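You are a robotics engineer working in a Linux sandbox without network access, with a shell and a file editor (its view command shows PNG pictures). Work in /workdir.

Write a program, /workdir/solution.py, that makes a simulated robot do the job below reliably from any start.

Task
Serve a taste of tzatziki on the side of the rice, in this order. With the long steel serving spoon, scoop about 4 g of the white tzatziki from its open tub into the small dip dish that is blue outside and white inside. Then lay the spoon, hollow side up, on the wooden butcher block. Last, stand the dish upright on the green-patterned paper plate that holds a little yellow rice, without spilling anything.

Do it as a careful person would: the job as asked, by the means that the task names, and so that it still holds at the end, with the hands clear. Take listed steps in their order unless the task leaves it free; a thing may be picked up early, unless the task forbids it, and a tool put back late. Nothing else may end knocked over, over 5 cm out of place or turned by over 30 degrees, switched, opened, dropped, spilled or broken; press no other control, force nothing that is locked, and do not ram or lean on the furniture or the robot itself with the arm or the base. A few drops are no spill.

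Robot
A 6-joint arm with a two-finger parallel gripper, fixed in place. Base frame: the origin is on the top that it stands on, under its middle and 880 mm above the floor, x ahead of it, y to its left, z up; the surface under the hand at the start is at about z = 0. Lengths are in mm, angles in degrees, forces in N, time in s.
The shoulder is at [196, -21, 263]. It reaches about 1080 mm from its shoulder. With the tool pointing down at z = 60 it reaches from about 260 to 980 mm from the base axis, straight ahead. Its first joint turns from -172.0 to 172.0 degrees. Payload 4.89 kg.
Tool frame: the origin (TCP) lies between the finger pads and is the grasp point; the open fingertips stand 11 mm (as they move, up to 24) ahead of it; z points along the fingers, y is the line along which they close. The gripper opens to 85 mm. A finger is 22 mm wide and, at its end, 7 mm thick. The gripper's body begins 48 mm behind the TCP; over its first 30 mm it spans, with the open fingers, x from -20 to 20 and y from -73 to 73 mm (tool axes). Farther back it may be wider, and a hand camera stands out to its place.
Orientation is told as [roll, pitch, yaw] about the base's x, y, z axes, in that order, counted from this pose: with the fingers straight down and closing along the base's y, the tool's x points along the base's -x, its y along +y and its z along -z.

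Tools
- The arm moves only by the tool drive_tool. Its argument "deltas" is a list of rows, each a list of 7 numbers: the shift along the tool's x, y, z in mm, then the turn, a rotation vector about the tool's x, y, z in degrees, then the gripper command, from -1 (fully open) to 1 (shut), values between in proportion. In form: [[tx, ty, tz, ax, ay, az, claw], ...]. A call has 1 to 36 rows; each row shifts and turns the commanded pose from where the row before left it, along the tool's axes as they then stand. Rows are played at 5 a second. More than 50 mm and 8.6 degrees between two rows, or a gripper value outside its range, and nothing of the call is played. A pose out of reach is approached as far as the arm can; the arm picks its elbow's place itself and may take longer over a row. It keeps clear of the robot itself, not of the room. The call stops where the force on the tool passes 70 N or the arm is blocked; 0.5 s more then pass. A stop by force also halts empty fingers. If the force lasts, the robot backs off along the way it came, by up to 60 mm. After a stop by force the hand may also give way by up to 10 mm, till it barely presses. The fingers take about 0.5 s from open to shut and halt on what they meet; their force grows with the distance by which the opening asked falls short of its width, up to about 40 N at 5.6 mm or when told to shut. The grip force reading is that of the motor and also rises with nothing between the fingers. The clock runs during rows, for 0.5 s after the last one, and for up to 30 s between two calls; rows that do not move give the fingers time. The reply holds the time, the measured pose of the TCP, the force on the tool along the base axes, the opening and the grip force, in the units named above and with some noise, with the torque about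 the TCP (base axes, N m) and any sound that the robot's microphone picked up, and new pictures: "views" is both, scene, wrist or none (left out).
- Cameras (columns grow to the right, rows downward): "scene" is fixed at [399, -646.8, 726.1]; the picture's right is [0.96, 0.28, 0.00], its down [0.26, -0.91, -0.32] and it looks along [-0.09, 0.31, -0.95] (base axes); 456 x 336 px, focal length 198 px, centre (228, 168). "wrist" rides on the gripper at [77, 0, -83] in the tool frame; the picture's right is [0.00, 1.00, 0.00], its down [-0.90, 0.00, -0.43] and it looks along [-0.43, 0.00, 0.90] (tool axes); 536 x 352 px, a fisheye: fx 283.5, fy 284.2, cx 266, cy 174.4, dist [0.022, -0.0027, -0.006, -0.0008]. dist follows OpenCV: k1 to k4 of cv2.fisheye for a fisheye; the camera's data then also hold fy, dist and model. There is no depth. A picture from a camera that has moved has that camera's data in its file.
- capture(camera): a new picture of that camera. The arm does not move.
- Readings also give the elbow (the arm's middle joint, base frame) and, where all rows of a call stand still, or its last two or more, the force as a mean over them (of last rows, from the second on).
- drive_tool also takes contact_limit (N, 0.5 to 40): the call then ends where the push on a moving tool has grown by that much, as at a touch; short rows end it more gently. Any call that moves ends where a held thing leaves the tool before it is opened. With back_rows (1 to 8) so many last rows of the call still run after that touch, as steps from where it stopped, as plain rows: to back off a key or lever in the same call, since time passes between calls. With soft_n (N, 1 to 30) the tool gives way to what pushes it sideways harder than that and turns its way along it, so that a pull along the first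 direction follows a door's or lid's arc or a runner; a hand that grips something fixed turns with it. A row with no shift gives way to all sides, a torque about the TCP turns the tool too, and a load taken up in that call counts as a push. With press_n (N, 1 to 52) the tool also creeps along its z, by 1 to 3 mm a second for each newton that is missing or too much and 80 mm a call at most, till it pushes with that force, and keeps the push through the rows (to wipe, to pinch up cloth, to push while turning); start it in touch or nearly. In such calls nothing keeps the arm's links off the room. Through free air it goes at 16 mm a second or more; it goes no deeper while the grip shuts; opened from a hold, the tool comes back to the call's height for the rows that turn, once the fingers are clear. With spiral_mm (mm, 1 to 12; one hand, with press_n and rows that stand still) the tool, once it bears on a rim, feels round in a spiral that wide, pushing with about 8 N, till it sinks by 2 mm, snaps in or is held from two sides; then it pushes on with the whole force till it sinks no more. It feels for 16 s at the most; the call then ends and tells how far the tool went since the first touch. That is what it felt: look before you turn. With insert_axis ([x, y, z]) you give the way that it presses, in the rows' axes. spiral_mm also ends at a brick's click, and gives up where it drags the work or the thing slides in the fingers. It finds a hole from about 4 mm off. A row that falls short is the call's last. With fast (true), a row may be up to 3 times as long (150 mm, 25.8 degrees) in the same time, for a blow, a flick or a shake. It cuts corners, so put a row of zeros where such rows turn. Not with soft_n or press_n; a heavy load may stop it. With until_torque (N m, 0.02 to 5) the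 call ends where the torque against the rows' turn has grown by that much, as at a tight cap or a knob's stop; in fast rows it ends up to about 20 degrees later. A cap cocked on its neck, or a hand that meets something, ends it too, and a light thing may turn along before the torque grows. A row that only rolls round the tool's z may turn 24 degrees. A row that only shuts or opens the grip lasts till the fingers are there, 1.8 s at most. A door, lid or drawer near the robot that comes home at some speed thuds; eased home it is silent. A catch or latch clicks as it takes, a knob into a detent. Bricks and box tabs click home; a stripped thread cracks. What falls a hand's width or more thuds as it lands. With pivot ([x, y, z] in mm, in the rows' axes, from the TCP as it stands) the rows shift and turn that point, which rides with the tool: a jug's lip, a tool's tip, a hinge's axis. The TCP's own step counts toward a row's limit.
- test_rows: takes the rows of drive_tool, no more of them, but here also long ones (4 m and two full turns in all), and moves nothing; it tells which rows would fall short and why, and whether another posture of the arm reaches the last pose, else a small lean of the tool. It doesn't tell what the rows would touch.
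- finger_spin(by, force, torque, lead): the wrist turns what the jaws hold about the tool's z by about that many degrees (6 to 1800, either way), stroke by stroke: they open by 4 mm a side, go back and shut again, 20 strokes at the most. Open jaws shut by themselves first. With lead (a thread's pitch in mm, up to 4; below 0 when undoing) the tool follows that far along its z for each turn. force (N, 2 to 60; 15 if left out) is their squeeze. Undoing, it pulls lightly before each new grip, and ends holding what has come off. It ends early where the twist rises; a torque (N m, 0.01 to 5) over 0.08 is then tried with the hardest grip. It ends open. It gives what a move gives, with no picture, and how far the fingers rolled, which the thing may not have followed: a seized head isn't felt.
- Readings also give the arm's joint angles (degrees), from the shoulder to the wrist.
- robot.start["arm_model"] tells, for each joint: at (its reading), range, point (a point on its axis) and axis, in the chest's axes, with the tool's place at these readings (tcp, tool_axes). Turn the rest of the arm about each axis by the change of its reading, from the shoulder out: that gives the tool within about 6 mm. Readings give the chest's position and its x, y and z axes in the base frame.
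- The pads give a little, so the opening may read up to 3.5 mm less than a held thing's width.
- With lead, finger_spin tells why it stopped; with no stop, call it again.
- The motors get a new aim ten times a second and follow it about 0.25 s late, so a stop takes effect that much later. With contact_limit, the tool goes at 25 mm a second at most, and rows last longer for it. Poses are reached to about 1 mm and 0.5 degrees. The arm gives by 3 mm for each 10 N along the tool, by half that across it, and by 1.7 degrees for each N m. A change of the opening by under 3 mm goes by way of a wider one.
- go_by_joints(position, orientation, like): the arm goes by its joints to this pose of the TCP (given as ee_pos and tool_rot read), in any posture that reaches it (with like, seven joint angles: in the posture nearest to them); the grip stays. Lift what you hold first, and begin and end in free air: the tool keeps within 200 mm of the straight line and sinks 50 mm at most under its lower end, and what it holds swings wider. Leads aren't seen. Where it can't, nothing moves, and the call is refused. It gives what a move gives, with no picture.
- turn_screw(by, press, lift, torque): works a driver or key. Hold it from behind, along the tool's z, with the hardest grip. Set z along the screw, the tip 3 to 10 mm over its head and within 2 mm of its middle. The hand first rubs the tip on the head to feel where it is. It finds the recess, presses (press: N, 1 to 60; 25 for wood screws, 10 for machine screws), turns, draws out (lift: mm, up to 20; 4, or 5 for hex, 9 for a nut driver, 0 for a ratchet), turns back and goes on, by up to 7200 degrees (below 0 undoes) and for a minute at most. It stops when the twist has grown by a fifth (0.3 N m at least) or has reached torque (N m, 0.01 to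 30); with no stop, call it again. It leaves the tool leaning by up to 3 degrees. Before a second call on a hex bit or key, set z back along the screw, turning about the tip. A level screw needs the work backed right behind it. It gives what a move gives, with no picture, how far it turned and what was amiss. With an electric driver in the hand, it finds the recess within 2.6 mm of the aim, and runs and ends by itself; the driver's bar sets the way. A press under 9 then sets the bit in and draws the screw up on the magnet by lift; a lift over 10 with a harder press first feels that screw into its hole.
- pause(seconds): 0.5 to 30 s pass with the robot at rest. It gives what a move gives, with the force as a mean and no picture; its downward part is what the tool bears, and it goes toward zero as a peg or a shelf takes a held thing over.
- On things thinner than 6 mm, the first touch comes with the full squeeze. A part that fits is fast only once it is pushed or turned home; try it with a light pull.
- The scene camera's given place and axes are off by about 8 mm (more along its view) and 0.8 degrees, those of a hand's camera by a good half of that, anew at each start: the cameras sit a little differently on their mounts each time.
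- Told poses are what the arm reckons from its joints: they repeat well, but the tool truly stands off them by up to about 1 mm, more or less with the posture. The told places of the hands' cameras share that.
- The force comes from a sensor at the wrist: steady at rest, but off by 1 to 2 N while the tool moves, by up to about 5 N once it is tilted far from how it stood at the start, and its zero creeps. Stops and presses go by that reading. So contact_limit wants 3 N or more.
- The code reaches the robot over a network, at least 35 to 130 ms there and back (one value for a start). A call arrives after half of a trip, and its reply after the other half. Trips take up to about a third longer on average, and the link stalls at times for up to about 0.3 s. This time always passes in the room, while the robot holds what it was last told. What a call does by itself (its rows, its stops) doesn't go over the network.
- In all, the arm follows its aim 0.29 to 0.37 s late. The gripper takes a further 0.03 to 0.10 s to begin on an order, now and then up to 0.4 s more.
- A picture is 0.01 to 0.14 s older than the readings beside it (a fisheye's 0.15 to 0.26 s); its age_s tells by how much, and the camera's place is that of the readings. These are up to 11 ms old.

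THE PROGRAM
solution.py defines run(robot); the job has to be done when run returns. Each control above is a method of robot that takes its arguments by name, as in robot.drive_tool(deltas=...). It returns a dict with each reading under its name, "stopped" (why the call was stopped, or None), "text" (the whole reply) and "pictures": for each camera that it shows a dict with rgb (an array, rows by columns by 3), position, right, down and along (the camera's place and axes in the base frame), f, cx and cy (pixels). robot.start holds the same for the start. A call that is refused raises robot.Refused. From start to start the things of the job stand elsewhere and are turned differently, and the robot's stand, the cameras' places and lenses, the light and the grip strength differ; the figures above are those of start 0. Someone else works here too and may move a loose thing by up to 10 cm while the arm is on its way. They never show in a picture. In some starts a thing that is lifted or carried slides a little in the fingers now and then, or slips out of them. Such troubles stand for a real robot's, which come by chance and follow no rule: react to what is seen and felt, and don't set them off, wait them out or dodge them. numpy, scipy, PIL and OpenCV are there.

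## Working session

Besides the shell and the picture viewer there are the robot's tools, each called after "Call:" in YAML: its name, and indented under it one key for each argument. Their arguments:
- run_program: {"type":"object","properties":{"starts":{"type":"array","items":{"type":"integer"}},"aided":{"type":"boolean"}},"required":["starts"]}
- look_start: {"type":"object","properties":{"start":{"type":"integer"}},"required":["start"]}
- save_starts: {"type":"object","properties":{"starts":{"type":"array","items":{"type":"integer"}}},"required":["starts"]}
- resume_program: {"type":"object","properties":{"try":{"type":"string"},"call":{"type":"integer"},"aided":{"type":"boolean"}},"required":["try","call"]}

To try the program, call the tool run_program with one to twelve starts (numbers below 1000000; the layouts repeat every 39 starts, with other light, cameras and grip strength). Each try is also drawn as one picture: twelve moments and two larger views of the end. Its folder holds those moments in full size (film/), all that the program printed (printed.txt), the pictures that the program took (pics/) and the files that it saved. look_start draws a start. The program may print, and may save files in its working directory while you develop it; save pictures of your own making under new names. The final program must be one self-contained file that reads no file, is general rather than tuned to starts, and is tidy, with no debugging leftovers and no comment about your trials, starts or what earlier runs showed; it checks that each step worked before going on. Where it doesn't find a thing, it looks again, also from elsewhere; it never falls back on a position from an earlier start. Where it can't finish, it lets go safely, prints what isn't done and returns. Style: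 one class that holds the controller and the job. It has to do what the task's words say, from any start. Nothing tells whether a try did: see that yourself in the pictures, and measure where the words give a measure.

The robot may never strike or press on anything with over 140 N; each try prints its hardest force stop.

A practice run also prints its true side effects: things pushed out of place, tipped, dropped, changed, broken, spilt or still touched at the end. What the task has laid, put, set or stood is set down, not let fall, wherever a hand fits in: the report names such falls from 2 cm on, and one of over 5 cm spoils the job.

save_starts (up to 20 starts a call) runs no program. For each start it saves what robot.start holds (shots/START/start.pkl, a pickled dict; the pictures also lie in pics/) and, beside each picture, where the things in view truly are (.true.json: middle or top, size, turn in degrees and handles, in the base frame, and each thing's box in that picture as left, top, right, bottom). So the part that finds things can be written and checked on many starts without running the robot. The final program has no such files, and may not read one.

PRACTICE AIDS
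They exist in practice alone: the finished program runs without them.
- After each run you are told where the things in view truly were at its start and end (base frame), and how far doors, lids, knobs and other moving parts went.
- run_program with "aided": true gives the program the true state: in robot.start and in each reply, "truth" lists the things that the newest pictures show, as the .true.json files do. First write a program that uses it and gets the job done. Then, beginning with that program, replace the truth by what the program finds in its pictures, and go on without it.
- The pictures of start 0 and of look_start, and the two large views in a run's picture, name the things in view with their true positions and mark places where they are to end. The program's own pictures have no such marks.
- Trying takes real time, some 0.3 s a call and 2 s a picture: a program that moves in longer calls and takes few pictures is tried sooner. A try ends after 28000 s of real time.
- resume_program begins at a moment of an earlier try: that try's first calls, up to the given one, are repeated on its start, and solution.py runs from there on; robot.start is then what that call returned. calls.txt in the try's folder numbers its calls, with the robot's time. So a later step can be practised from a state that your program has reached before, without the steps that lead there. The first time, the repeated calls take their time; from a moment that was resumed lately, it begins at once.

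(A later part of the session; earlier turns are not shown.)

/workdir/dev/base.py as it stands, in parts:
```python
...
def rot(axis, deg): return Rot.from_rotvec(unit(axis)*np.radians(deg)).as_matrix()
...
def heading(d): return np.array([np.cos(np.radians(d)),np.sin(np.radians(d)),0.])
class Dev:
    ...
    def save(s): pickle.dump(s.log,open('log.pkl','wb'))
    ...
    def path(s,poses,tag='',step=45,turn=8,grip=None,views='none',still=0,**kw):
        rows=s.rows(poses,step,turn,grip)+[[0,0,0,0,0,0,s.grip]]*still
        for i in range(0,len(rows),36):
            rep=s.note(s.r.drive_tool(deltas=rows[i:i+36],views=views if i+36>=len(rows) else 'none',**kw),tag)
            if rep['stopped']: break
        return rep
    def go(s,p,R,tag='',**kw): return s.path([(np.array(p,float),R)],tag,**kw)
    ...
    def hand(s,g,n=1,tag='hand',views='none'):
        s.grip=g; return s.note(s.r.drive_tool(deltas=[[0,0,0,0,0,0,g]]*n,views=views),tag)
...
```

Call:
run_program:
  starts: [2]
  aided: true

```text
start 2: the program ran to its end; ended at 46 s after 12 calls; force stops 0; side effects: none; picture: runs/003_start2/film.png
truly, at the start (base frame, mm): serving spoon middle [582.0, 220.0, 11.0], turned 82.0 degrees; tzatziki tub middle [393.0, -134.0, 34.0], turned 83.0 degrees; dip dish middle [224.0, -381.0, 15.0], turned 30.0 degrees; butcher block middle [801.0, -222.0, 30.0], turned 180.0 degrees; paper plate middle [770.0, -345.0, 73.0], turned 180.0 degrees; pepper shaker middle [335.0, -340.0, 44.0], turned -150.0 degrees; paper bowl middle [564.0, -429.0, 81.0], turned -180.0 degrees; salt shaker middle [325.0, -425.0, 44.0], turned 180.0 degrees; tzatziki tub lid middle [365.0, 0.0, 5.0], turned 180.0 degrees
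truly, at the end (base frame, mm): serving spoon middle [582.0, 220.0, 11.0], turned 82.0 degrees; tzatziki tub middle [393.0, -134.0, 34.0], turned 83.0 degrees; dip dish middle [224.0, -381.0, 15.0], turned 30.0 degrees; butcher block middle [801.0, -222.0, 30.0], turned 180.0 degrees; paper plate middle [770.0, -345.0, 73.0], turned 180.0 degrees; pita wedge middle [850.0, -210.0, 91.0]; pita wedge middle [902.0, -252.0, 91.0]; pita wedge middle [935.0, -287.0, 89.0]; kefta kebab middle [943.0, -185.0, 106.0], turned 160.0 degrees; paper bowl middle [564.0, -429.0, 81.0], turned -180.0 degrees; kefta kebab middle [950.0, -149.0, 105.0], turned 160.0 degrees; serving platter middle [963.0, -166.0, 73.0], turned -180.0 degrees; kefta kebab middle [1005.0, -150.0, 93.0], turned 70.0 degrees; kefta kebab middle [966.0, -119.0, 105.0], turned 161.0 degrees
 180.0, 'tilt': 0, 'foot_top_z': [0.0, 60.0]}, {'name': 
tub t 2.7 [427.0, -133.8, 146.1] [0.0, 25.4, -0.1] F [1.4, 0.7, -0.4] T [-0.1, 0.21, 0.05] w 85.2 0.2 
tub t 5.6 [346.5, -134.3, 141.7] [0.0, -14.4, 0.1] F [-0.5, -0.1, 1.3] T [0.04, -0.03, 0.0] w 85.2 0.0 
tub t 9.3 [365.8, -182.2, 114.7] [-0.1, -29.6, 60.1] F [0.7, 2.3, 0.3] T [-0.29, 0.09, -0.06] w 85.2 0.0 
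dish t 13.6 [257.2, -380.9, 127.4] [0.0, 25.8, -0.1] F [1.4, 0.5, -0.3] T [-0.09, 0.2, 0.05] w 85.2 0.1 
dish t 18.1 [200.0, -315.7, 131.7] [0.2, -19.5, -69.9] F [-1.0, -1.5, 1.3] T [0.27, -0.13, 0.1] w 85.2 0.0 
dish t 20.4 [224.6, -318.5, 207.1] [-0.2, -34.4, -90.2] F [-0.8, -2.2, 1.2] T [0.38, -0.1, 0.11] w 85.2 0.1 
spoon t 25.4 [614.4, 215.5, 131.9] [-0.2, 25.3, -7.9] F [1.2, 0.7, -0.4] T [-0.09, 0.18, 0.06] w 85.2 0.1 
spoon t 28.9 [527.5, 228.3, 114.7] [0.3, -19.2, -8.1] F [-0.3, 0.2, 1.6] T [0.01, 0.02, 0.0] w 85.2 0.0 
spoon t 32.2 [517.1, 229.0, 70.1] [-0.3, -44.7, -7.7] F [-1.5, 0.2, 3.4] T [0.05, 0.17, 0.0] w 85.2 0.0 
spoon t 37.1 [589.9, 274.0, 114.2] [0.0, -19.5, -98.0] F [-0.7, -1.4, 0.6] T [0.22, -0.11, 0.06] w 85.2 0.0 
plate t 42.0 [772.2, -345.7, 247.5] [0.0, 15.8, -20.2] F [0.5, 0.6, -0.2] T [-0.08, 0.08, 0.02] w 85.2 0.1 
t: 42.0
ee_pos: [772.2, -345.7, 247.5]
tool_rot: [0.0, 15.8, -20.2]
contact_force: [0.5, 0.6, -0.2]
mean force: [0.66, 0.65, 0.41]
wrist_torque: [-0.08, 0.08, 0.02]
width: 85.2
grip_force: 0.1
joint angles: [-34.4, 57.6, 0.0, 30.0, 72.3, 93.9, -13.7]
elbow: [360.1, -196.9, 491.0]
joints allow a turn about the tool's z of: [180.0, -160.0]
chest position: [-0.1, -0.0, 262.9]
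chest axes: [[1.0, 0.0, 0.0], [0.0, 1.0, 0.0], [0.0, 0.0, 1.0]]
t: 45.5
ee_pos: [772.3, -345.6, 247.6]
tool_rot: [0.0, 15.8, -20.2]
contact_force: [1.2, 1.1, -0.8]
mean force: [0.78, 0.82, -0.48]
wrist_torque: [-0.15, 0.19, 0.05]
width: 85.2
grip_force: 0.1
joint angles: [-34.4, 57.6, 0.0, 30.0, 72.3, 93.9, -13.7]
elbow: [360.1, -196.9, 491.0]
chest position: [-0.1, -0.0, 262.9]
chest axes: [[1.0, 0.0, 0.0], [0.0, 1.0, 0.0], [0.0, 0.0, 1.0]]
{'stopped': None, 't': 45.5, 'ee_pos': [772.3, -345.6, 247.6], 'tool_rot': [0.0, 15.8, -20.2], 'contact_force': [1.2, 1.1, -0.8], 'mean force': [0.78, 0.82, -0.48], 'wrist_torque': [-0.15, 0.19, 0.05], 'width': 85.2, 'grip_force': 0.1, 'joint angles': [-34.4, 57.6, 0.0, 30.0, 72.3, 93.9, -13.7], 'elbow': [360.1, -196.9, 491.0], 'chest position': [-0.1, -0.0, 262.9], 'chest axes': [[1.0, 0.0, 0.0], [0.0, 1.0, 0.0], [0.0, 0.0, 1.0]], 'pictures': {}}
```

```bash
cd /workdir; ls runs/003_start2 runs/003_start2/*/ | head -70; cat > dev/mont.py <<'E'
import sys,cv2,numpy as np,glob
def mont(files,cols,out,scale=1.0,crop=None):
    ims=[]
    for f in files:
        im=cv2.imread(f)
        if crop: im=im[crop[1]:crop[3],crop[0]:crop[2]]
        im=cv2.resize(im,None,fx=scale,fy=scale,interpolation=cv2.INTER_CUBIC if scale>1 else cv2.INTER_AREA)
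        cv2.putText(im,f.split('/')[-1][:-4][:24],(4,14),0,0.45,(0,255,255),1)
        ims.append(im)
    h=max(i.shape[0] for i in ims); w=max(i.shape[1] for i in ims)
    ims=[cv2.copyMakeBorder(i,0,h-i.shape[0],0,w-i.shape[1],0) for i in ims]
    while len(ims)%cols: ims.append(ims[0]*0)
    cv2.imwrite(out,np.vstack([np.hstack(ims[i:i+cols]) for i in range(0,len(ims),cols)]))
if __name__=='__main__':
    cols=int(sys.argv[1]); scale=float(sys.argv[2]); a=sys.argv[3:]; crop=None
    if a[0].startswith('crop='): crop=list(map(int,a[0][5:].split(','))); a=a[1:]
    mont(a,cols,'/workdir/w/m.png',scale,crop)
E
python3 dev/mont.py 3 1 $(ls runs/003_start2/pics/*wrist.png | tail -11)
```

```text
runs/003_start2:
calls.txt
film
film.png
log.pkl
pics
printed.txt
solution.py

runs/003_start2/film/:
00_0s.png
01_6s.png
02_6s.png
03_14s.png
04_20s.png
05_20s.png
06_29s.png
07_29s.png
08_37s.png
09_46s.png
10_46s.png
11_46s.png

runs/003_start2/pics/:
000_scene.json
000_scene.png
000_wrist.json
000_wrist.png
001_wrist.json
001_wrist.png
002_wrist.json
002_wrist.png
004_wrist.json
004_wrist.png
005_wrist.json
005_wrist.png
007_wrist.json
007_wrist.png
008_wrist.json
008_wrist.png
010_wrist.json
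010_wrist.png
011_wrist.json
011_wrist.png
013_wrist.json
013_wrist.png
014_wrist.json
014_wrist.png
016_wrist.json
016_wrist.png
```

View /workdir/w/m.png

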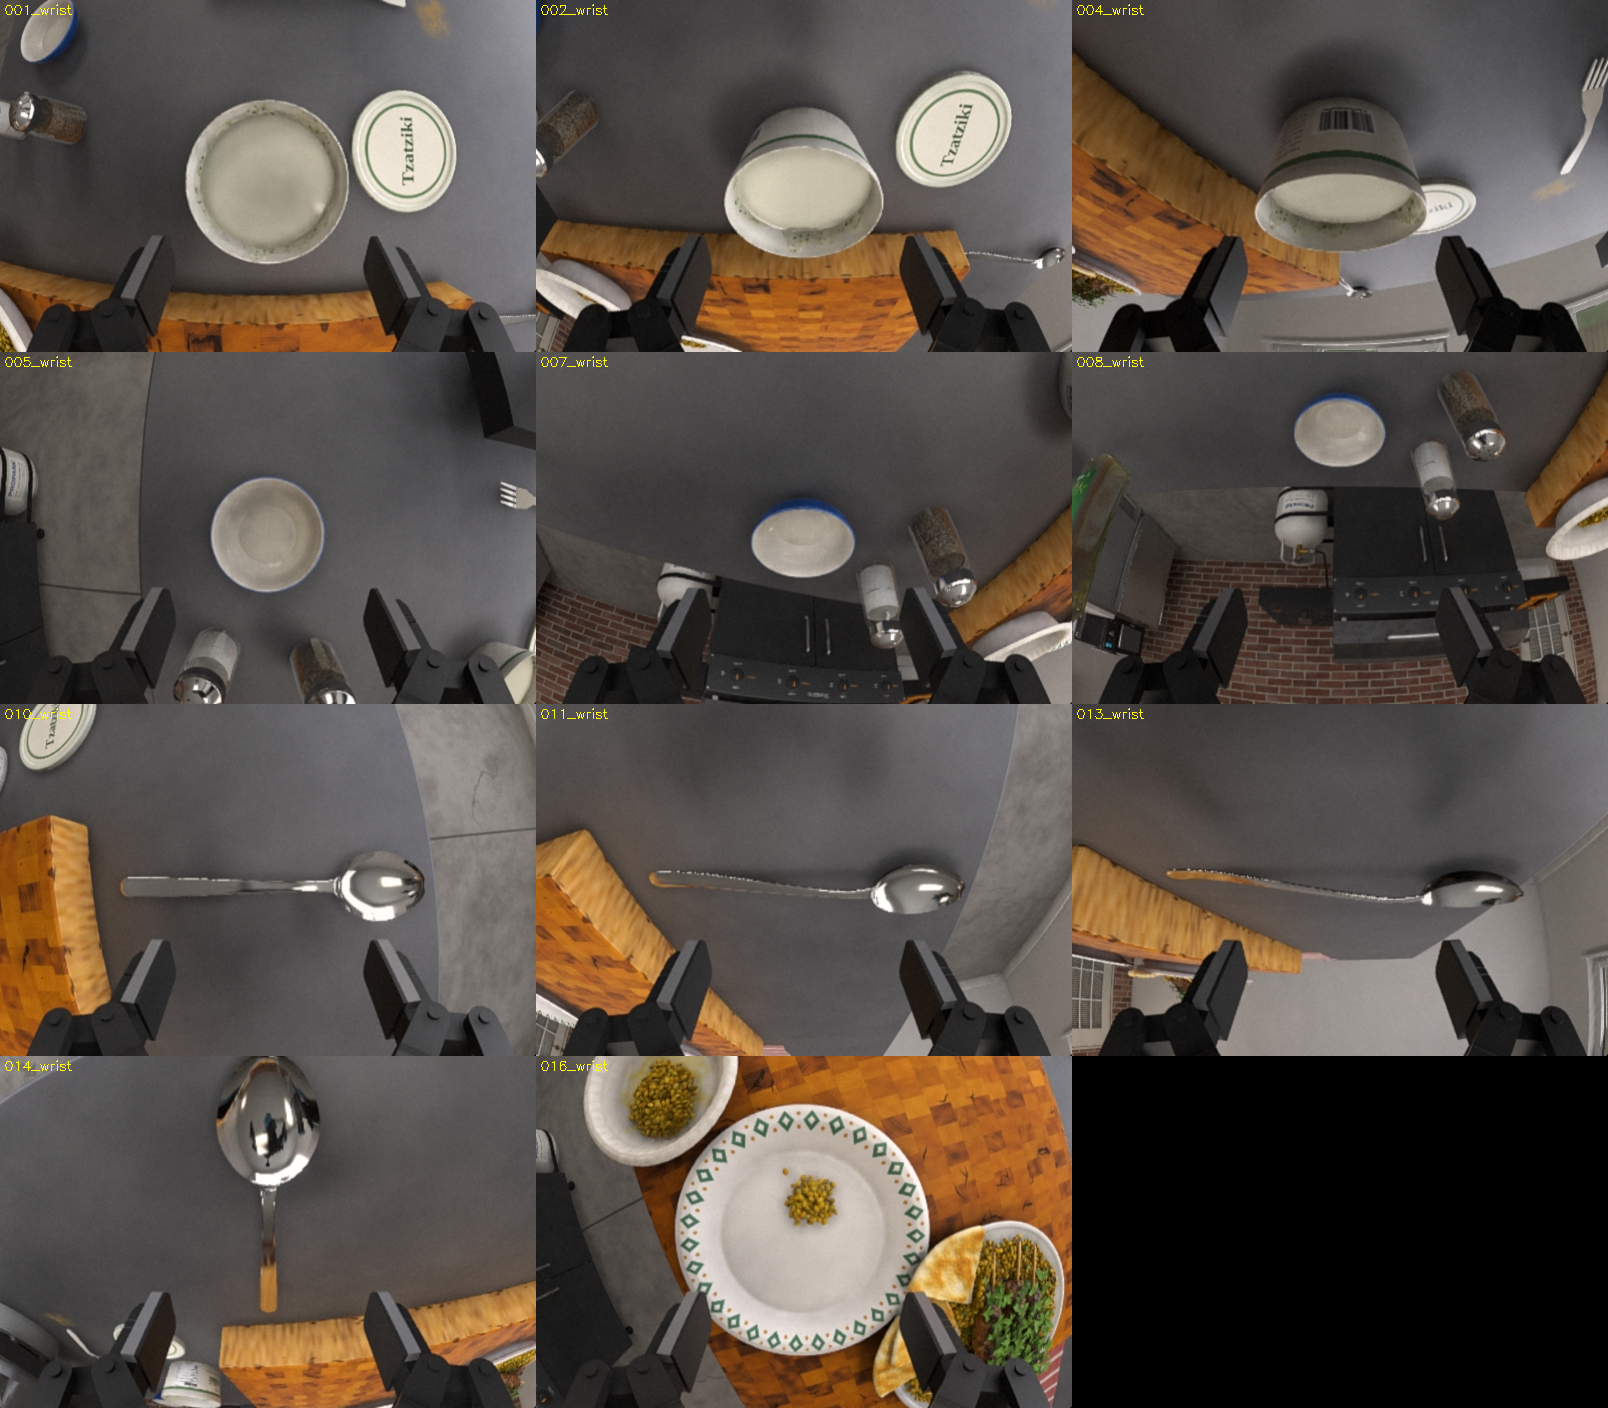

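```bash
cd /workdir/dev && cat > cam.py <<'E'
import numpy as np, cv2
class Cam:
    def __init__(s,pic):
        s.rgb=pic['rgb']; s.o=np.array(pic['position'],float)
        s.A=np.array([pic['right'],pic['down'],pic['along']],float)
        s.f=np.array([pic['f'],pic.get('fy',pic['f'])]); s.c=np.array([pic['cx'],pic['cy']]); s.k=pic.get('dist')
    def proj(s,P):
        q=(np.asarray(P,float)-s.o)@s.A.T
        if s.k is None: return q[...,:2]/np.maximum(q[...,2:],1e-6)*s.f+s.c
        r=np.hypot(q[...,0],q[...,1])+1e-9; th=np.arctan2(r,q[...,2]); t2=th*th; k=s.k
        td=th*(1+t2*(k[0]+t2*(k[1]+t2*(k[2]+t2*k[3]))))
        return q[...,:2]*(td/r)[...,None]*s.f+s.c
    def ray(s,uv):
        m=(np.asarray(uv,float)-s.c)/s.f
        if s.k is None: d=np.concatenate([m,np.ones_like(m[...,:1])],-1)
        else:
            td=np.linalg.norm(m,axis=-1)+1e-9; th=td.copy(); k=s.k
            for _ in range(8):
                t2=th*th; th=td/(1+t2*(k[0]+t2*(k[1]+t2*(k[2]+t2*k[3]))))
            d=np.concatenate([m*(np.sin(th)/td)[...,None],np.cos(th)[...,None]],-1)
        return d@s.A
    def onz(s,uv,z):
        d=s.ray(uv); return s.o+d*((z-s.o[2])/d[...,2])[...,None]
    def warp(s,P):
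        uv=s.proj(P).astype(np.float32); return cv2.remap(s.rgb,uv[...,0],uv[...,1],cv2.INTER_CUBIC)
def grid(o,a,b,ra,rb,res):
    u=np.arange(ra[0],ra[1],res); v=np.arange(rb[1],rb[0],-res)
    return np.array(o,float)+u[None,:,None]*np.array(a,float)+v[:,None,None]*np.array(b,float)
def ruled(im,ra,rb,res,step=10):
    im=im[:,:,::-1].copy(); ov=im.copy()
    for u in range(int(np.ceil(ra[0]/step))*step,int(ra[1]),step):
        x=int(round((u-ra[0])/res)); cv2.line(ov,(x,0),(x,9999),(0,255,0),1); cv2.putText(im,str(u),(x+1,10),0,0.33,(0,255,255),1)
    for v in range(int(np.ceil(rb[0]/step))*step,int(rb[1]),step):
        y=int(round((rb[1]-v)/res)); cv2.line(ov,(0,y),(9999,y),(0,255,0),1); cv2.putText(im,str(v),(0,y-1),0,0.33,(0,255,255),1)
    return cv2.addWeighted(im,0.8,ov,0.2,0)
E
python3 - <<'E'
from cam import *
from base import *
L=pickle.load(open('../runs/003_start2/log.pkl','rb'))
C=[Cam(r['pictures']['wrist']) for t,r in L if 'wrist' in r['pictures']]
c=np.array([582,220,0.]); a=heading(82); b=np.cross(Z,a)
out=[]
ra=(-145,145)
out.append(ruled(C[7].warp(grid(c+14*Z,a,b,ra,(-35,35),0.18)),ra,(-35,35),0.18))
out.append(ruled(C[9].warp(grid(c,a,Z,ra,(-15,45),0.18)),ra,(-15,45),0.18))
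out.append(ruled(C[8].warp(grid(c,a,Z,ra,(-25,55),0.18)),ra,(-25,55),0.18))
cv2.imwrite('../w/m.png',np.vstack(out))
out=[]
t=np.array([393,-134,67.]); d=np.array([224,-381,30.])
r=(-65,65)
out=[ruled(C[i].warp(grid(o,X,Y,r,r,0.25)),r,r,0.25) for i,o in [(1,t),(2,t),(3,t),(4,d),(5,d),(2,t-22*Z)]]
cv2.imwrite('../w/m2.png',np.vstack([np.hstack(out[:3]),np.hstack(out[3:])]))
E
```

```text
(no output)
```

View /workdir/w/m.png

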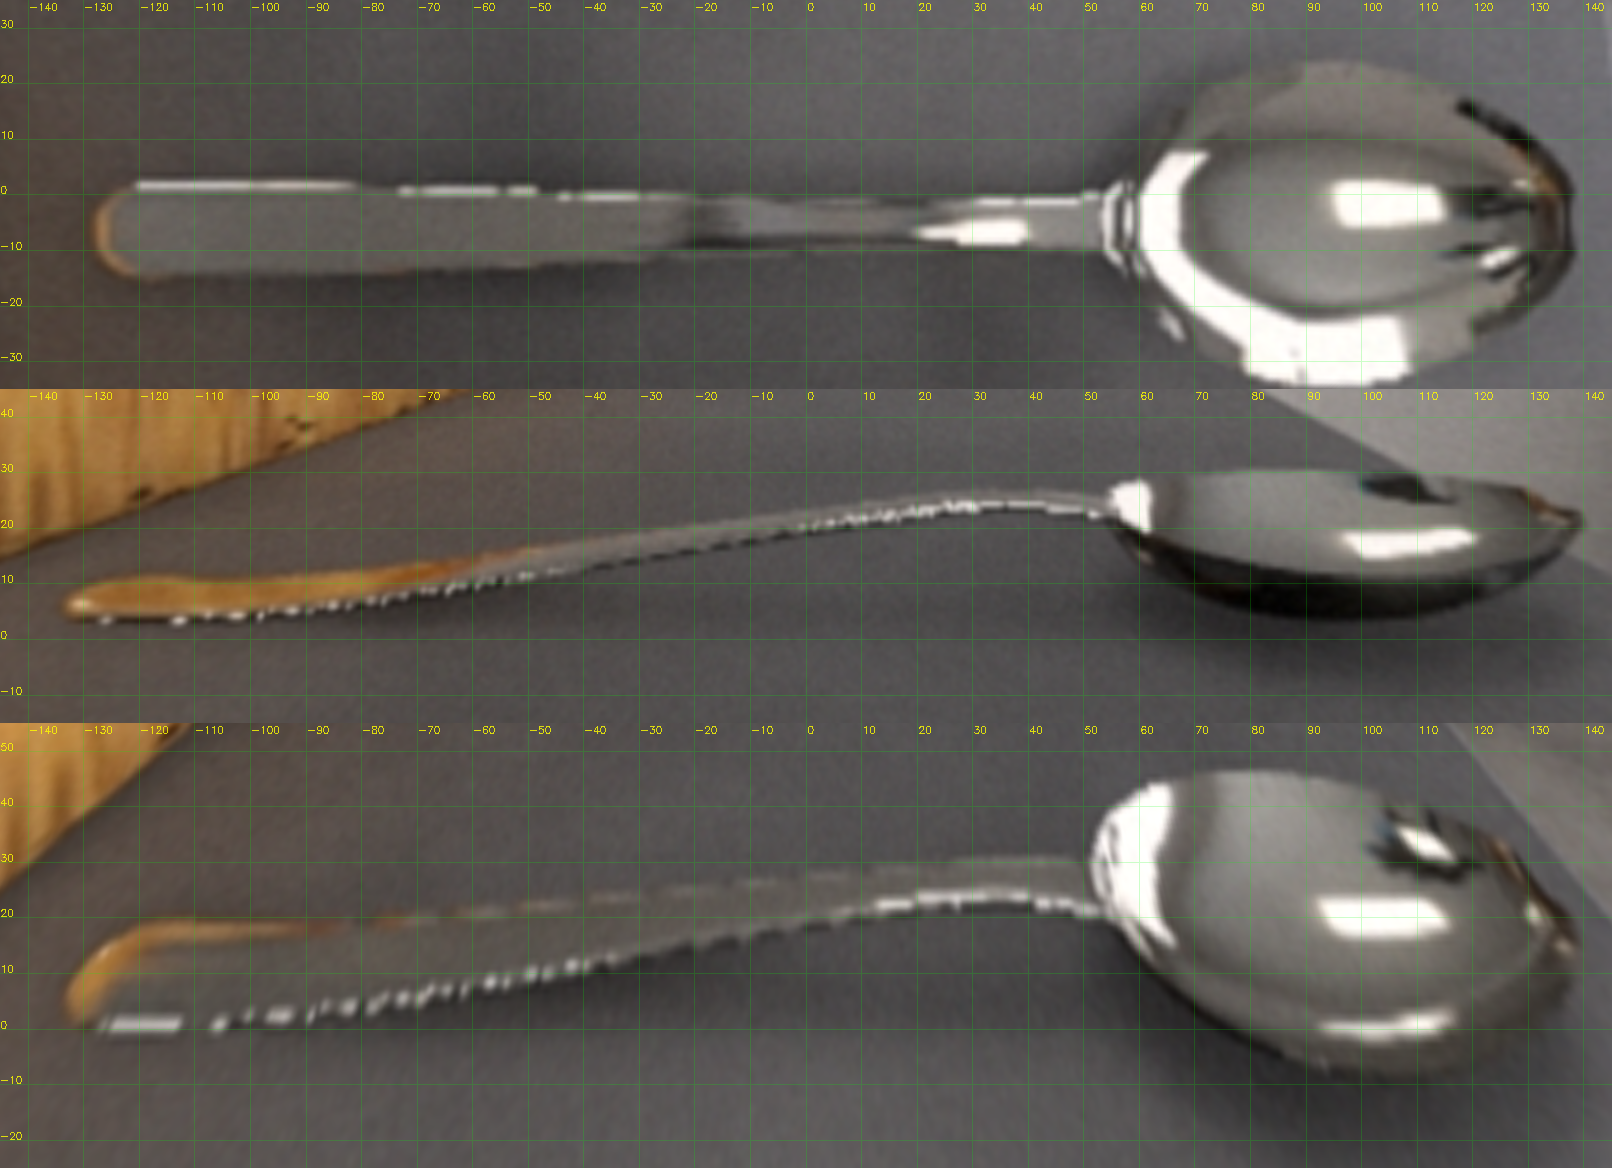

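View /workdir/w/m2.png

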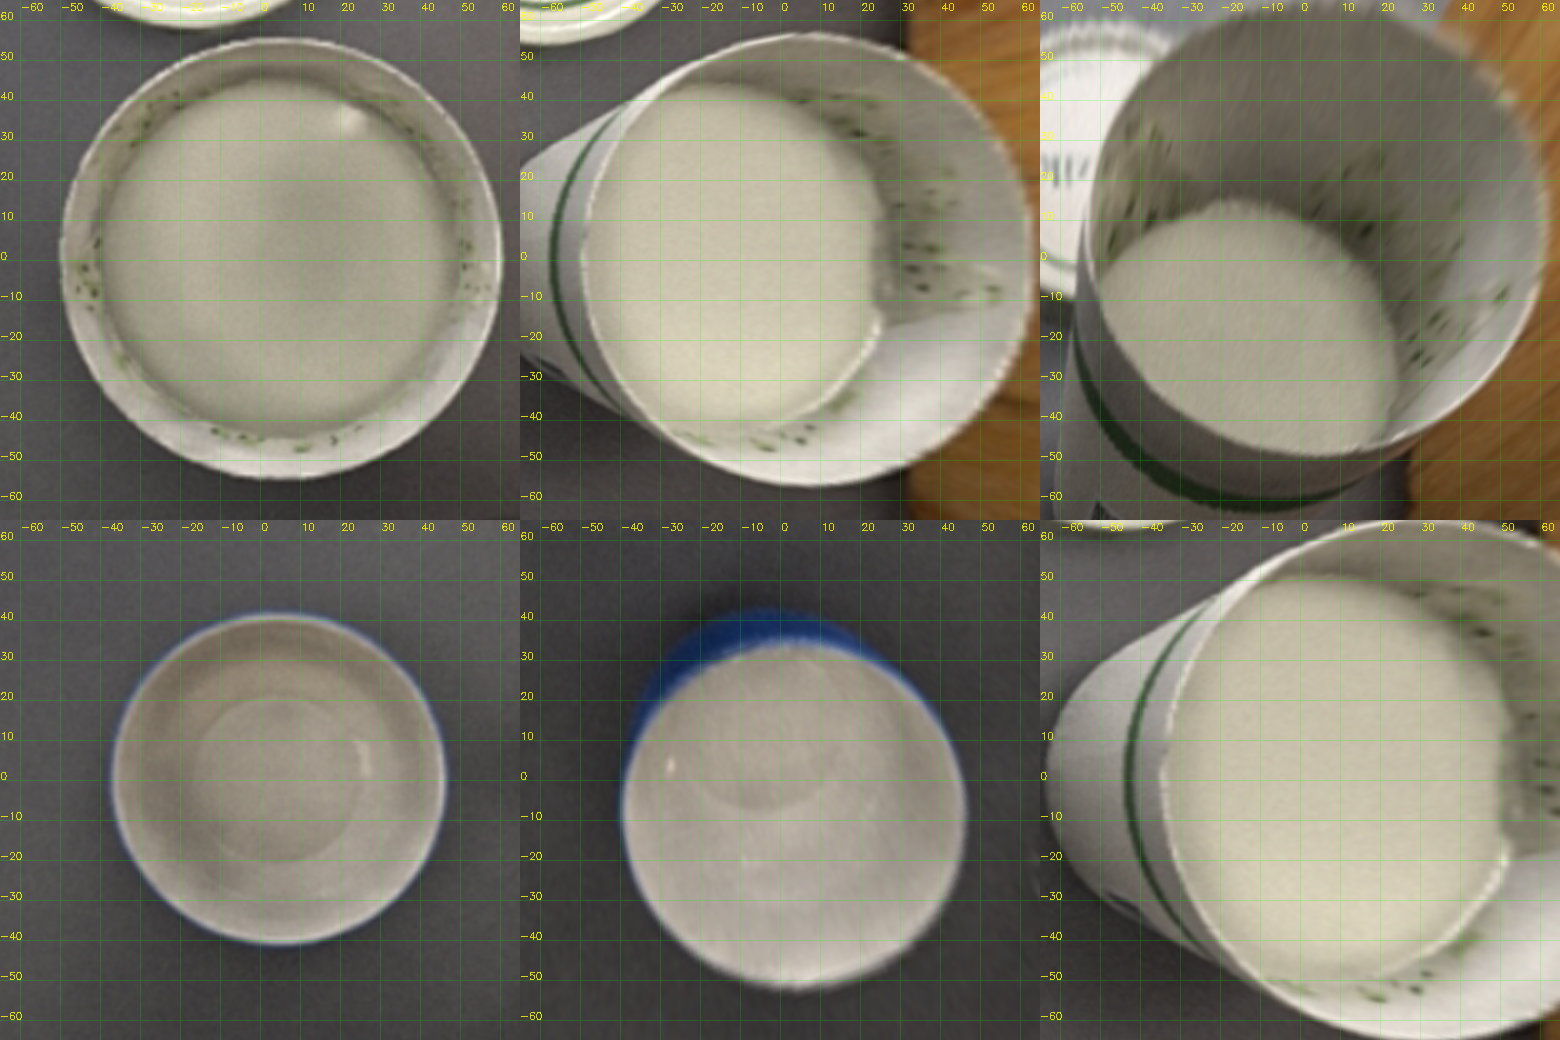

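```bash
cd /workdir/dev && cat >> base.py <<'E'
TIP=np.array([134.,0,15.5])
def spoon_R(head,pitch,roll=0): return rot(Z,head)@rot(Y,pitch)@rot(X,roll)
def grasp_in_spoon(x,beta,clear=2.0):
    c,s=np.cos(np.radians(beta)),np.sin(np.radians(beta))
    G=np.array([[c,0,s],[0,-1,0],[s,0,-c]],float).T
    G=np.column_stack([[c,0,s],[0,-1,0],[s,0,-c]])
    depth=24*c+11*abs(s); corner=24*s-11*c*np.sign(s)
    return np.array([x-corner,0,clear+depth]),G
class Sp(Dev):
    def pick(s,x=-15,beta=40):
        sp=s.truth['serving spoon']; c=np.array(sp['centre'])*[1,1,0]; S=spoon_R(sp['yaw'],0)
        s.g,s.G=grasp_in_spoon(x,beta)
        p,R=c+S@s.g,S@s.G
        s.path([(s.p*[1,1,0]+250*Z,s.R),(p+120*Z,R),(p+30*Z,R)],'above',grip=0.1,still=2)
        s.go(p,R,'down',step=10,still=2,contact_limit=8)
        s.hand(1,3,views='wrist')
        s.go(p+120*Z,R,'lift',step=20,still=2,views='both')
    def sp(s,tip,head,pitch,roll=0):
        S=spoon_R(head,pitch,roll); return np.array(tip)+S@(s.g-TIP),S@s.G
E
cat > e2.py <<'E'
def run(robot):
    d=Sp(robot); T=d.truth
    tub=np.array(T['tzatziki tub']['centre'])*[1,1,0]; dish=np.array(T['dip dish']['centre'])*[1,1,0]
    d.pick()
    h=45; a=heading(h)
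    def at(x,z,p): return d.sp(tub+x*a+z*Z,h,p)
    d.path([at(0,150,20),at(5,80,45)],'over tub',still=2,views='wrist')
    d.path([at(5,33,45)],'dip',step=5,still=2,views='wrist')
    d.path([at(35,33,35)],'push',step=5,turn=2,still=2,views='wrist')
    d.path([at(40,50,15)],'raise',step=5,turn=3,still=2,views='wrist')
    d.path([at(40,110,0)],'out',step=10,turn=3,still=2,views='both')
    print(d.last['truth'])
    h2=0; b=heading(h2)
    def ad(x,z,p): return d.sp(dish+x*b+z*Z,h2,p)
    d.path([at(40,150,0),ad(10,150,0),ad(10,60,0)],'over dish',step=25,turn=4,still=2,views='wrist')
    for p in (25,45,65,85):
        d.path([ad(5,25 if p>30 else 40,p)],'tip%d'%p,step=10,turn=4,still=10,views='wrist')
    d.path([ad(5,25,85)],'wait',still=30,views='wrist')
    d.path([ad(5,60,60),ad(5,120,20)],'up',still=2,views='both')
    print(d.last['truth']); print(d.last['text'])
    d.save()
E
cat base.py e2.py > ../solution.py
```

```text
(no output)
```

Call:
run_program:
  starts: [2]
  aided: true

```text
start 2: the program ran to its end; ended at 51 s after 16 calls; force stops 0; side effects: serving spoon is still touched; picture: runs/004_start2/film.png
truly, at the start (base frame, mm): serving spoon middle [582.0, 220.0, 11.0], turned 82.0 degrees; tzatziki tub middle [393.0, -134.0, 34.0], turned 83.0 degrees; dip dish middle [224.0, -381.0, 15.0], turned 30.0 degrees; butcher block middle [801.0, -222.0, 30.0], turned 180.0 degrees; paper plate middle [770.0, -345.0, 73.0], turned 180.0 degrees; pepper shaker middle [335.0, -340.0, 44.0], turned -150.0 degrees; paper bowl middle [564.0, -429.0, 81.0], turned -180.0 degrees; salt shaker middle [325.0, -425.0, 44.0], turned 180.0 degrees; tzatziki tub lid middle [365.0, 0.0, 5.0], turned 180.0 degrees
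truly, at the end (base frame, mm): serving spoon middle [122.0, -381.0, 165.0], turned 0.0 degrees; tzatziki tub middle [393.0, -134.0, 34.0], turned 83.0 degrees; dip dish middle [224.0, -381.0, 15.0], turned 30.0 degrees; butcher block middle [801.0, -222.0, 30.0], turned 180.0 degrees; paper plate middle [770.0, -345.0, 73.0], turned 180.0 degrees; olive oil bottle middle [-100.0, -430.0, 144.0], turned -170.0 degrees; lid middle [-100.0, -430.0, 282.0], turned -170.0 degrees; salt shaker middle [325.0, -425.0, 44.0], turned 180.0 degrees; pepper shaker middle [335.0, -340.0, 44.0], turned -150.0 degrees; plastic fork middle [190.0, -60.0, 6.0], turned -96.0 degrees
44.3] [0.2, -4.9, 179.7] F [0.2, -0.2, -0.6] T [0.03, 0.06, 0.0] w 11.7 29.6 
tip65 t 38.0 [174.2, -380.4, 170.8] [0.0, -25.3, -179.9] F [0.4, 0.1, -1.6] T [-0.04, 0.11, 0.01] w 11.7 29.6 
tip85 t 41.9 [227.7, -380.8, 182.6] [0.0, -44.6, -179.7] F [1.9, 0.5, -1.7] T [-0.09, 0.27, 0.07] w 11.7 29.6 
wait t 48.8 [227.2, -381.0, 180.7] [0.1, -45.1, 179.7] F [1.9, 1.0, -1.7] T [-0.13, 0.28, 0.12] w 11.7 30.3 
up t 51.1 [113.9, -381.4, 190.9] [0.0, 5.2, -179.9] F [0.3, 0.1, 0.0] T [0.02, 0.08, -0.01] w 11.7 30.0 
[{'name': 'serving spoon', 'centre': [122.0, -381.0, 165.0], 'size': [268.0, 57.0, 21.0], 'yaw': 0.0, 'tilt': 35, 'foot_top_z': [78.0, 252.0], 'handles': [[91.0, -381.0, 186.0]]}, {'name': 'tzatziki tub', 'centre': [393.0, -134.0, 34.0], 'size': [110.0, 110.0, 67.0], 'yaw': 83.0, 'tilt': 0, 'foot_top_z': [0.0, 67.0]}, {'name': 'dip dish', 'centre': [224.0, -381.0, 15.0], 'size': [85.0, 83.0, 30.0], 'yaw': 30.0, 'tilt': 0, 'foot_top_z': [0.0, 30.0]}, {'name': 'butcher block', 'centre': [801.0, -222.0, 30.0], 'size': [602.0, 555.0, 60.0], 'yaw': 180.0, 'tilt': 0, 'foot_top_z': [0.0, 60.0]}, {'name': 'paper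 plate', 'centre': [770.0, -345.0, 73.0], 'size': [256.0, 256.0, 23.0], 'yaw': 180.0, 'tilt': 1, 'foot_top_z': [58.0, 88.0]}, {'name': 'olive oil bottle', 'centre': [-100.0, -430.0, 144.0], 'size': [62.0, 62.0, 288.0], 'yaw': -170.0, 'tilt': 0, 'foot_top_z': [0.0, 288.0]}, {'name': 'lid', 'centre': [-100.0, -430.0, 282.0], 'size': [33.0, 33.0, 20.0], 'yaw': -170.0, 'tilt': 0, 'foot_top_z': [272.0, 292.0]}, {'name': 'salt shaker', 'centre': [325.0, -425.0, 44.0], 'size': [42.0, 42.0, 88.0], 'yaw': 180.0, 'tilt': 0, 'foot_top_z': [0.0, 88.0]}, {'name': 'pepper shaker', 'centre': [335.0, -340.0, 44.0], 'size': [42.0, 42.0, 88.0], 'yaw': -150.0, 'tilt': 0, 'foot_top_z': [0.0, 88.0]}, {'name': 'plastic fork', 'centre': [190.0, -60.0, 6.0], 'size': [160.0, 24.0, 12.0], 'yaw': -96.0, 'tilt': 0, 'foot_top_z': [0.0, 12.0]}]
t: 51.1
ee_pos: [113.9, -381.4, 190.9]
tool_rot: [0.0, 5.2, -179.9]
contact_force: [0.3, 0.1, 0.0]
wrist_torque: [0.02, 0.08, -0.01]
width: 11.7
grip_force: 30.0
joint angles: [-105.7, -5.7, 0.0, 135.6, 128.4, 85.0, 74.1]
elbow: [78.0, 38.9, 686.0]
out of reach, approached as far as the arm can: row 8 (row 8: the arm would meet the robot's body; short by 13.0 mm and 6.0 degrees)
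joints allow a turn about the tool's z of: [100.0, -250.0]
chest position: [-0.1, -0.0, 262.9]
chest axes: [[1.0, -0.0001, 0.0], [0.0001, 1.0, 0.0], [0.0, 0.0, 1.0]]
```

```bash
cd /workdir; grep ' t ' runs/004_start2/printed.txt | cut -c1-150; python3 dev/mont.py 4 0.85 $(ls runs/004_start2/pics/*.png | tail -16)
```

```text
start t 0.0 [406.1, -326.2, 307.6] [-0.1, 0.0, 0.0] F [0.0, 0.0, 0.0] T [0.0, 0.0, 0.0] w 85.2 0.0 
above t 4.5 [579.6, 198.6, 58.2] [0.1, 40.0, -98.2] F [1.6, 4.1, 0.6] T [-0.52, 0.18, 0.05] w 38.7 0.2 
down t 6.8 [578.5, 198.7, 27.3] [0.1, 40.0, -97.6] F [1.3, 3.5, 1.0] T [-0.47, 0.14, 0.03] w 38.7 0.0 
hand t 8.3 [578.6, 198.7, 27.5] [0.1, 40.0, -97.7] F [1.6, 3.9, 1.4] T [-0.46, 0.14, -0.02] w 11.7 29.9 
lift t 10.7 [578.9, 197.5, 147.4] [-0.1, 40.1, -98.2] F [1.6, 4.0, -0.4] T [-0.55, 0.2, 0.03] w 11.7 29.7 
over tub t 15.0 [325.8, -203.0, 199.0] [0.2, -5.1, -135.0] F [-0.1, -0.6, -0.5] T [0.07, -0.01, 0.0] w 11.7 30.0 
dip t 18.1 [324.2, -201.7, 152.1] [-0.3, -4.8, -135.0] F [0.1, -0.2, -0.4] T [0.02, 0.01, 0.0] w 11.7 29.0 
push t 20.2 [332.7, -195.3, 132.0] [0.2, 4.7, -135.0] F [0.0, -0.1, -0.2] T [-0.01, 0.02, 0.01] w 11.7 30.0 
raise t 22.9 [316.7, -209.9, 102.4] [0.1, 25.0, -134.8] F [0.3, 1.9, 0.3] T [-0.3, 0.13, -0.09] w 11.7 30.0 
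out t 25.2 [310.8, -216.2, 121.5] [-0.2, 40.4, -135.0] F [0.7, 3.2, 0.5] T [-0.46, 0.21, -0.23] w 11.7 30.1 
over dish t 27.3 [234.5, -269.8, 162.2] [-0.1, 39.8, -149.9] F [0.0, 2.4, 0.9] T [-0.34, 0.19, -0.23] w 11.7 29.8 
tip25 t 28.2 [233.4, -269.7, 162.0] [0.0, 39.8, -149.9] F [0.0, 2.2, 1.0] T [-0.31, 0.18, -0.22] w 11.7 29.8 
tip45 t 34.1 [126.6, -381.4, 144.3] [0.2, -4.9, 179.7] F [0.2, -0.2, -0.6] T [0.03, 0.06, 0.0] w 11.7 29.6 
tip65 t 38.0 [174.2, -380.4, 170.8] [0.0, -25.3, -179.9] F [0.4, 0.1, -1.6] T [-0.04, 0.11, 0.01] w 11.7 29.6 
tip85 t 41.9 [227.7, -380.8, 182.6] [0.0, -44.6, -179.7] F [1.9, 0.5, -1.7] T [-0.09, 0.27, 0.07] w 11.7 29.6 
wait t 48.8 [227.2, -381.0, 180.7] [0.1, -45.1, 179.7] F [1.9, 1.0, -1.7] T [-0.13, 0.28, 0.12] w 11.7 30.3 
up t 51.1 [113.9, -381.4, 190.9] [0.0, 5.2, -179.9] F [0.3, 0.1, 0.0] T [0.02, 0.08, -0.01] w 11.7 30.0 
```

View /workdir/w/m.png

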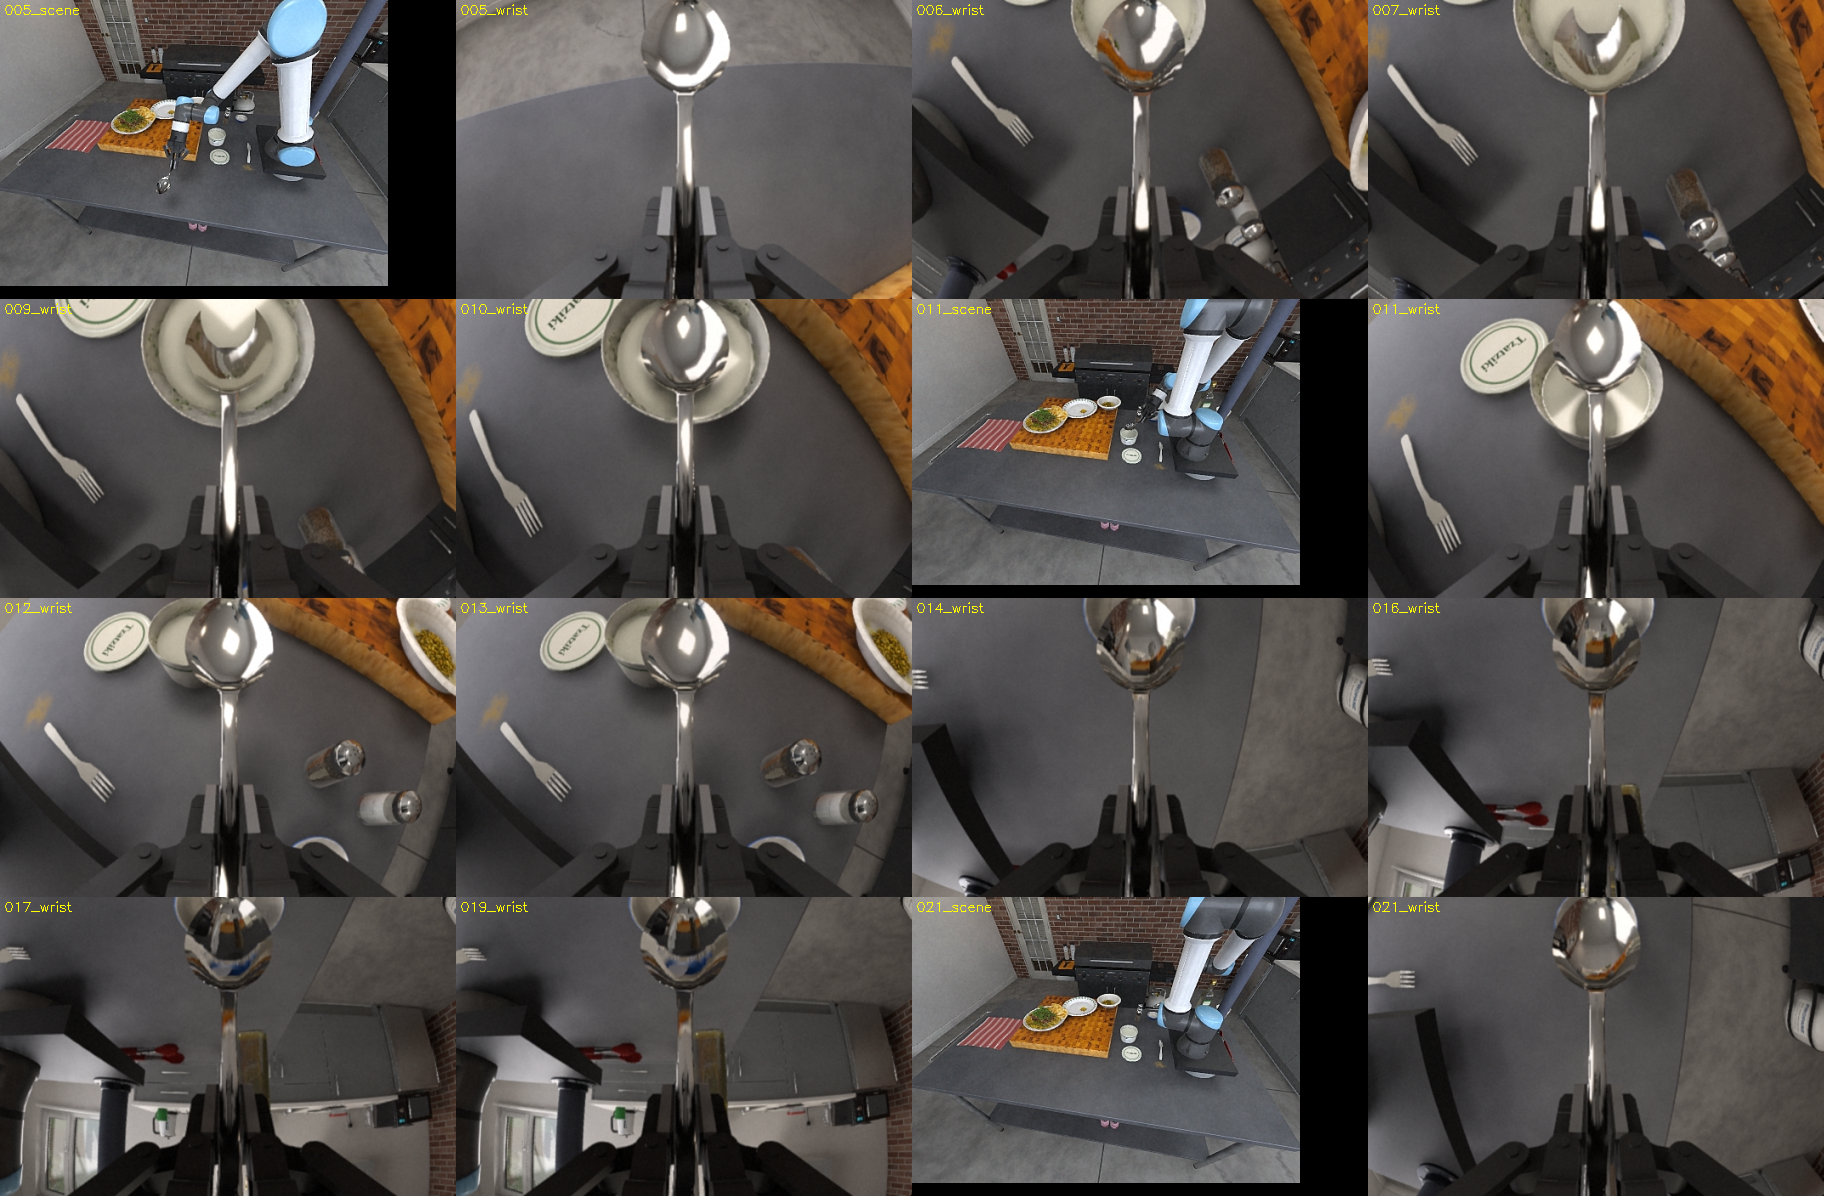

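```bash
cd /workdir; python3 dev/mont.py 3 2.4 crop=150,0,390,180 runs/004_start2/pics/{006,007,009,010,011,012}_wrist.png; cat runs/004_start2/calls.txt | cut -c1-200
```

```text
1 4.5 s drive_tool
2 6.8 s drive_tool
3 8.3 s drive_tool
4 10.7 s drive_tool
5 15.0 s drive_tool
6 18.1 s drive_tool
7 20.2 s drive_tool
8 22.9 s drive_tool
9 25.2 s drive_tool
10 27.3 s drive_tool
11 28.2 s drive_tool
12 34.1 s drive_tool
13 38.0 s drive_tool
14 41.9 s drive_tool
15 48.8 s drive_tool
16 51.1 s drive_tool
```

View /workdir/w/m.png

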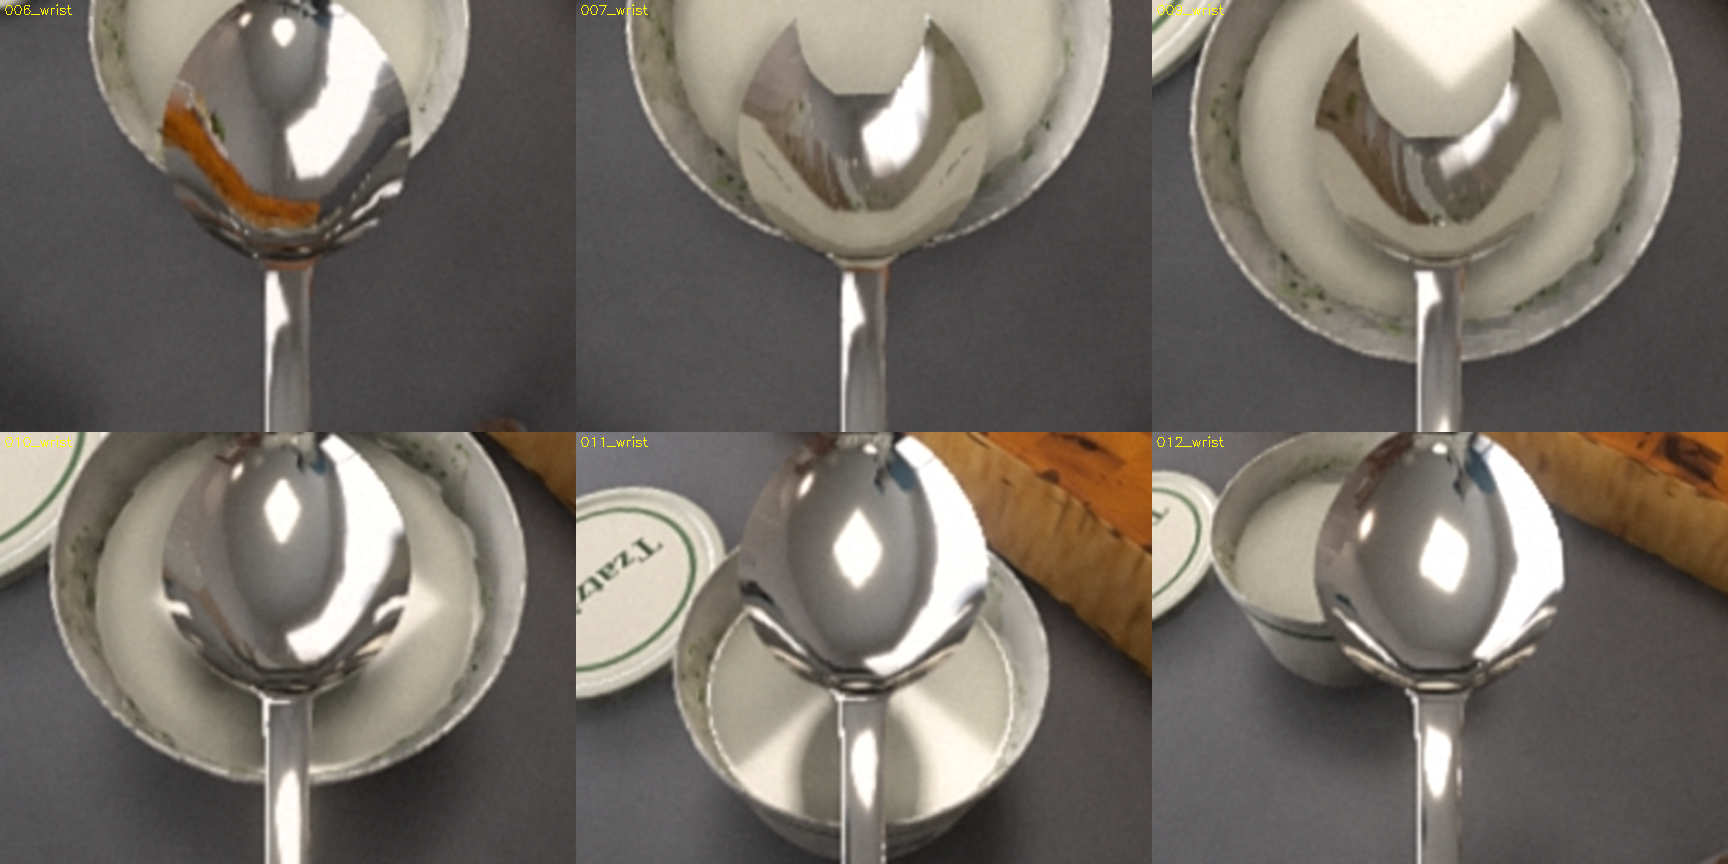

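```bash
cd /workdir/dev && cat > e3.py <<'E'
def run(robot):
    d=Sp(robot); d.grip=1; d.g,d.G=grasp_in_spoon(-15,40)
    tub=np.array([393.,-134,0]); dish=np.array([224.,-381,0])
    h=45; a=heading(h)
    def at(x,z,p): return d.sp(tub+x*a+z*Z,h,p)
    for zt,p in ((28,28),(20,32),(12,38)):
        d.path([at(15,60,42),at(22,zt+4,p+6),at(32,zt,p)],'dip',step=6,turn=3,still=5,views='wrist')
        d.path([at(36,40,22),at(40,55,10)],'raise',step=4,turn=3,still=2,views='wrist')
        d.path([at(40,100,0)],'out',step=10,turn=3,still=2,views='wrist')
        print(d.last['truth'][0], d.last['truth'][1]);print(d.last['text'][-330:])
    d.save()
E
cat base.py e3.py > ../solution.py
```

```text
(no output)
```

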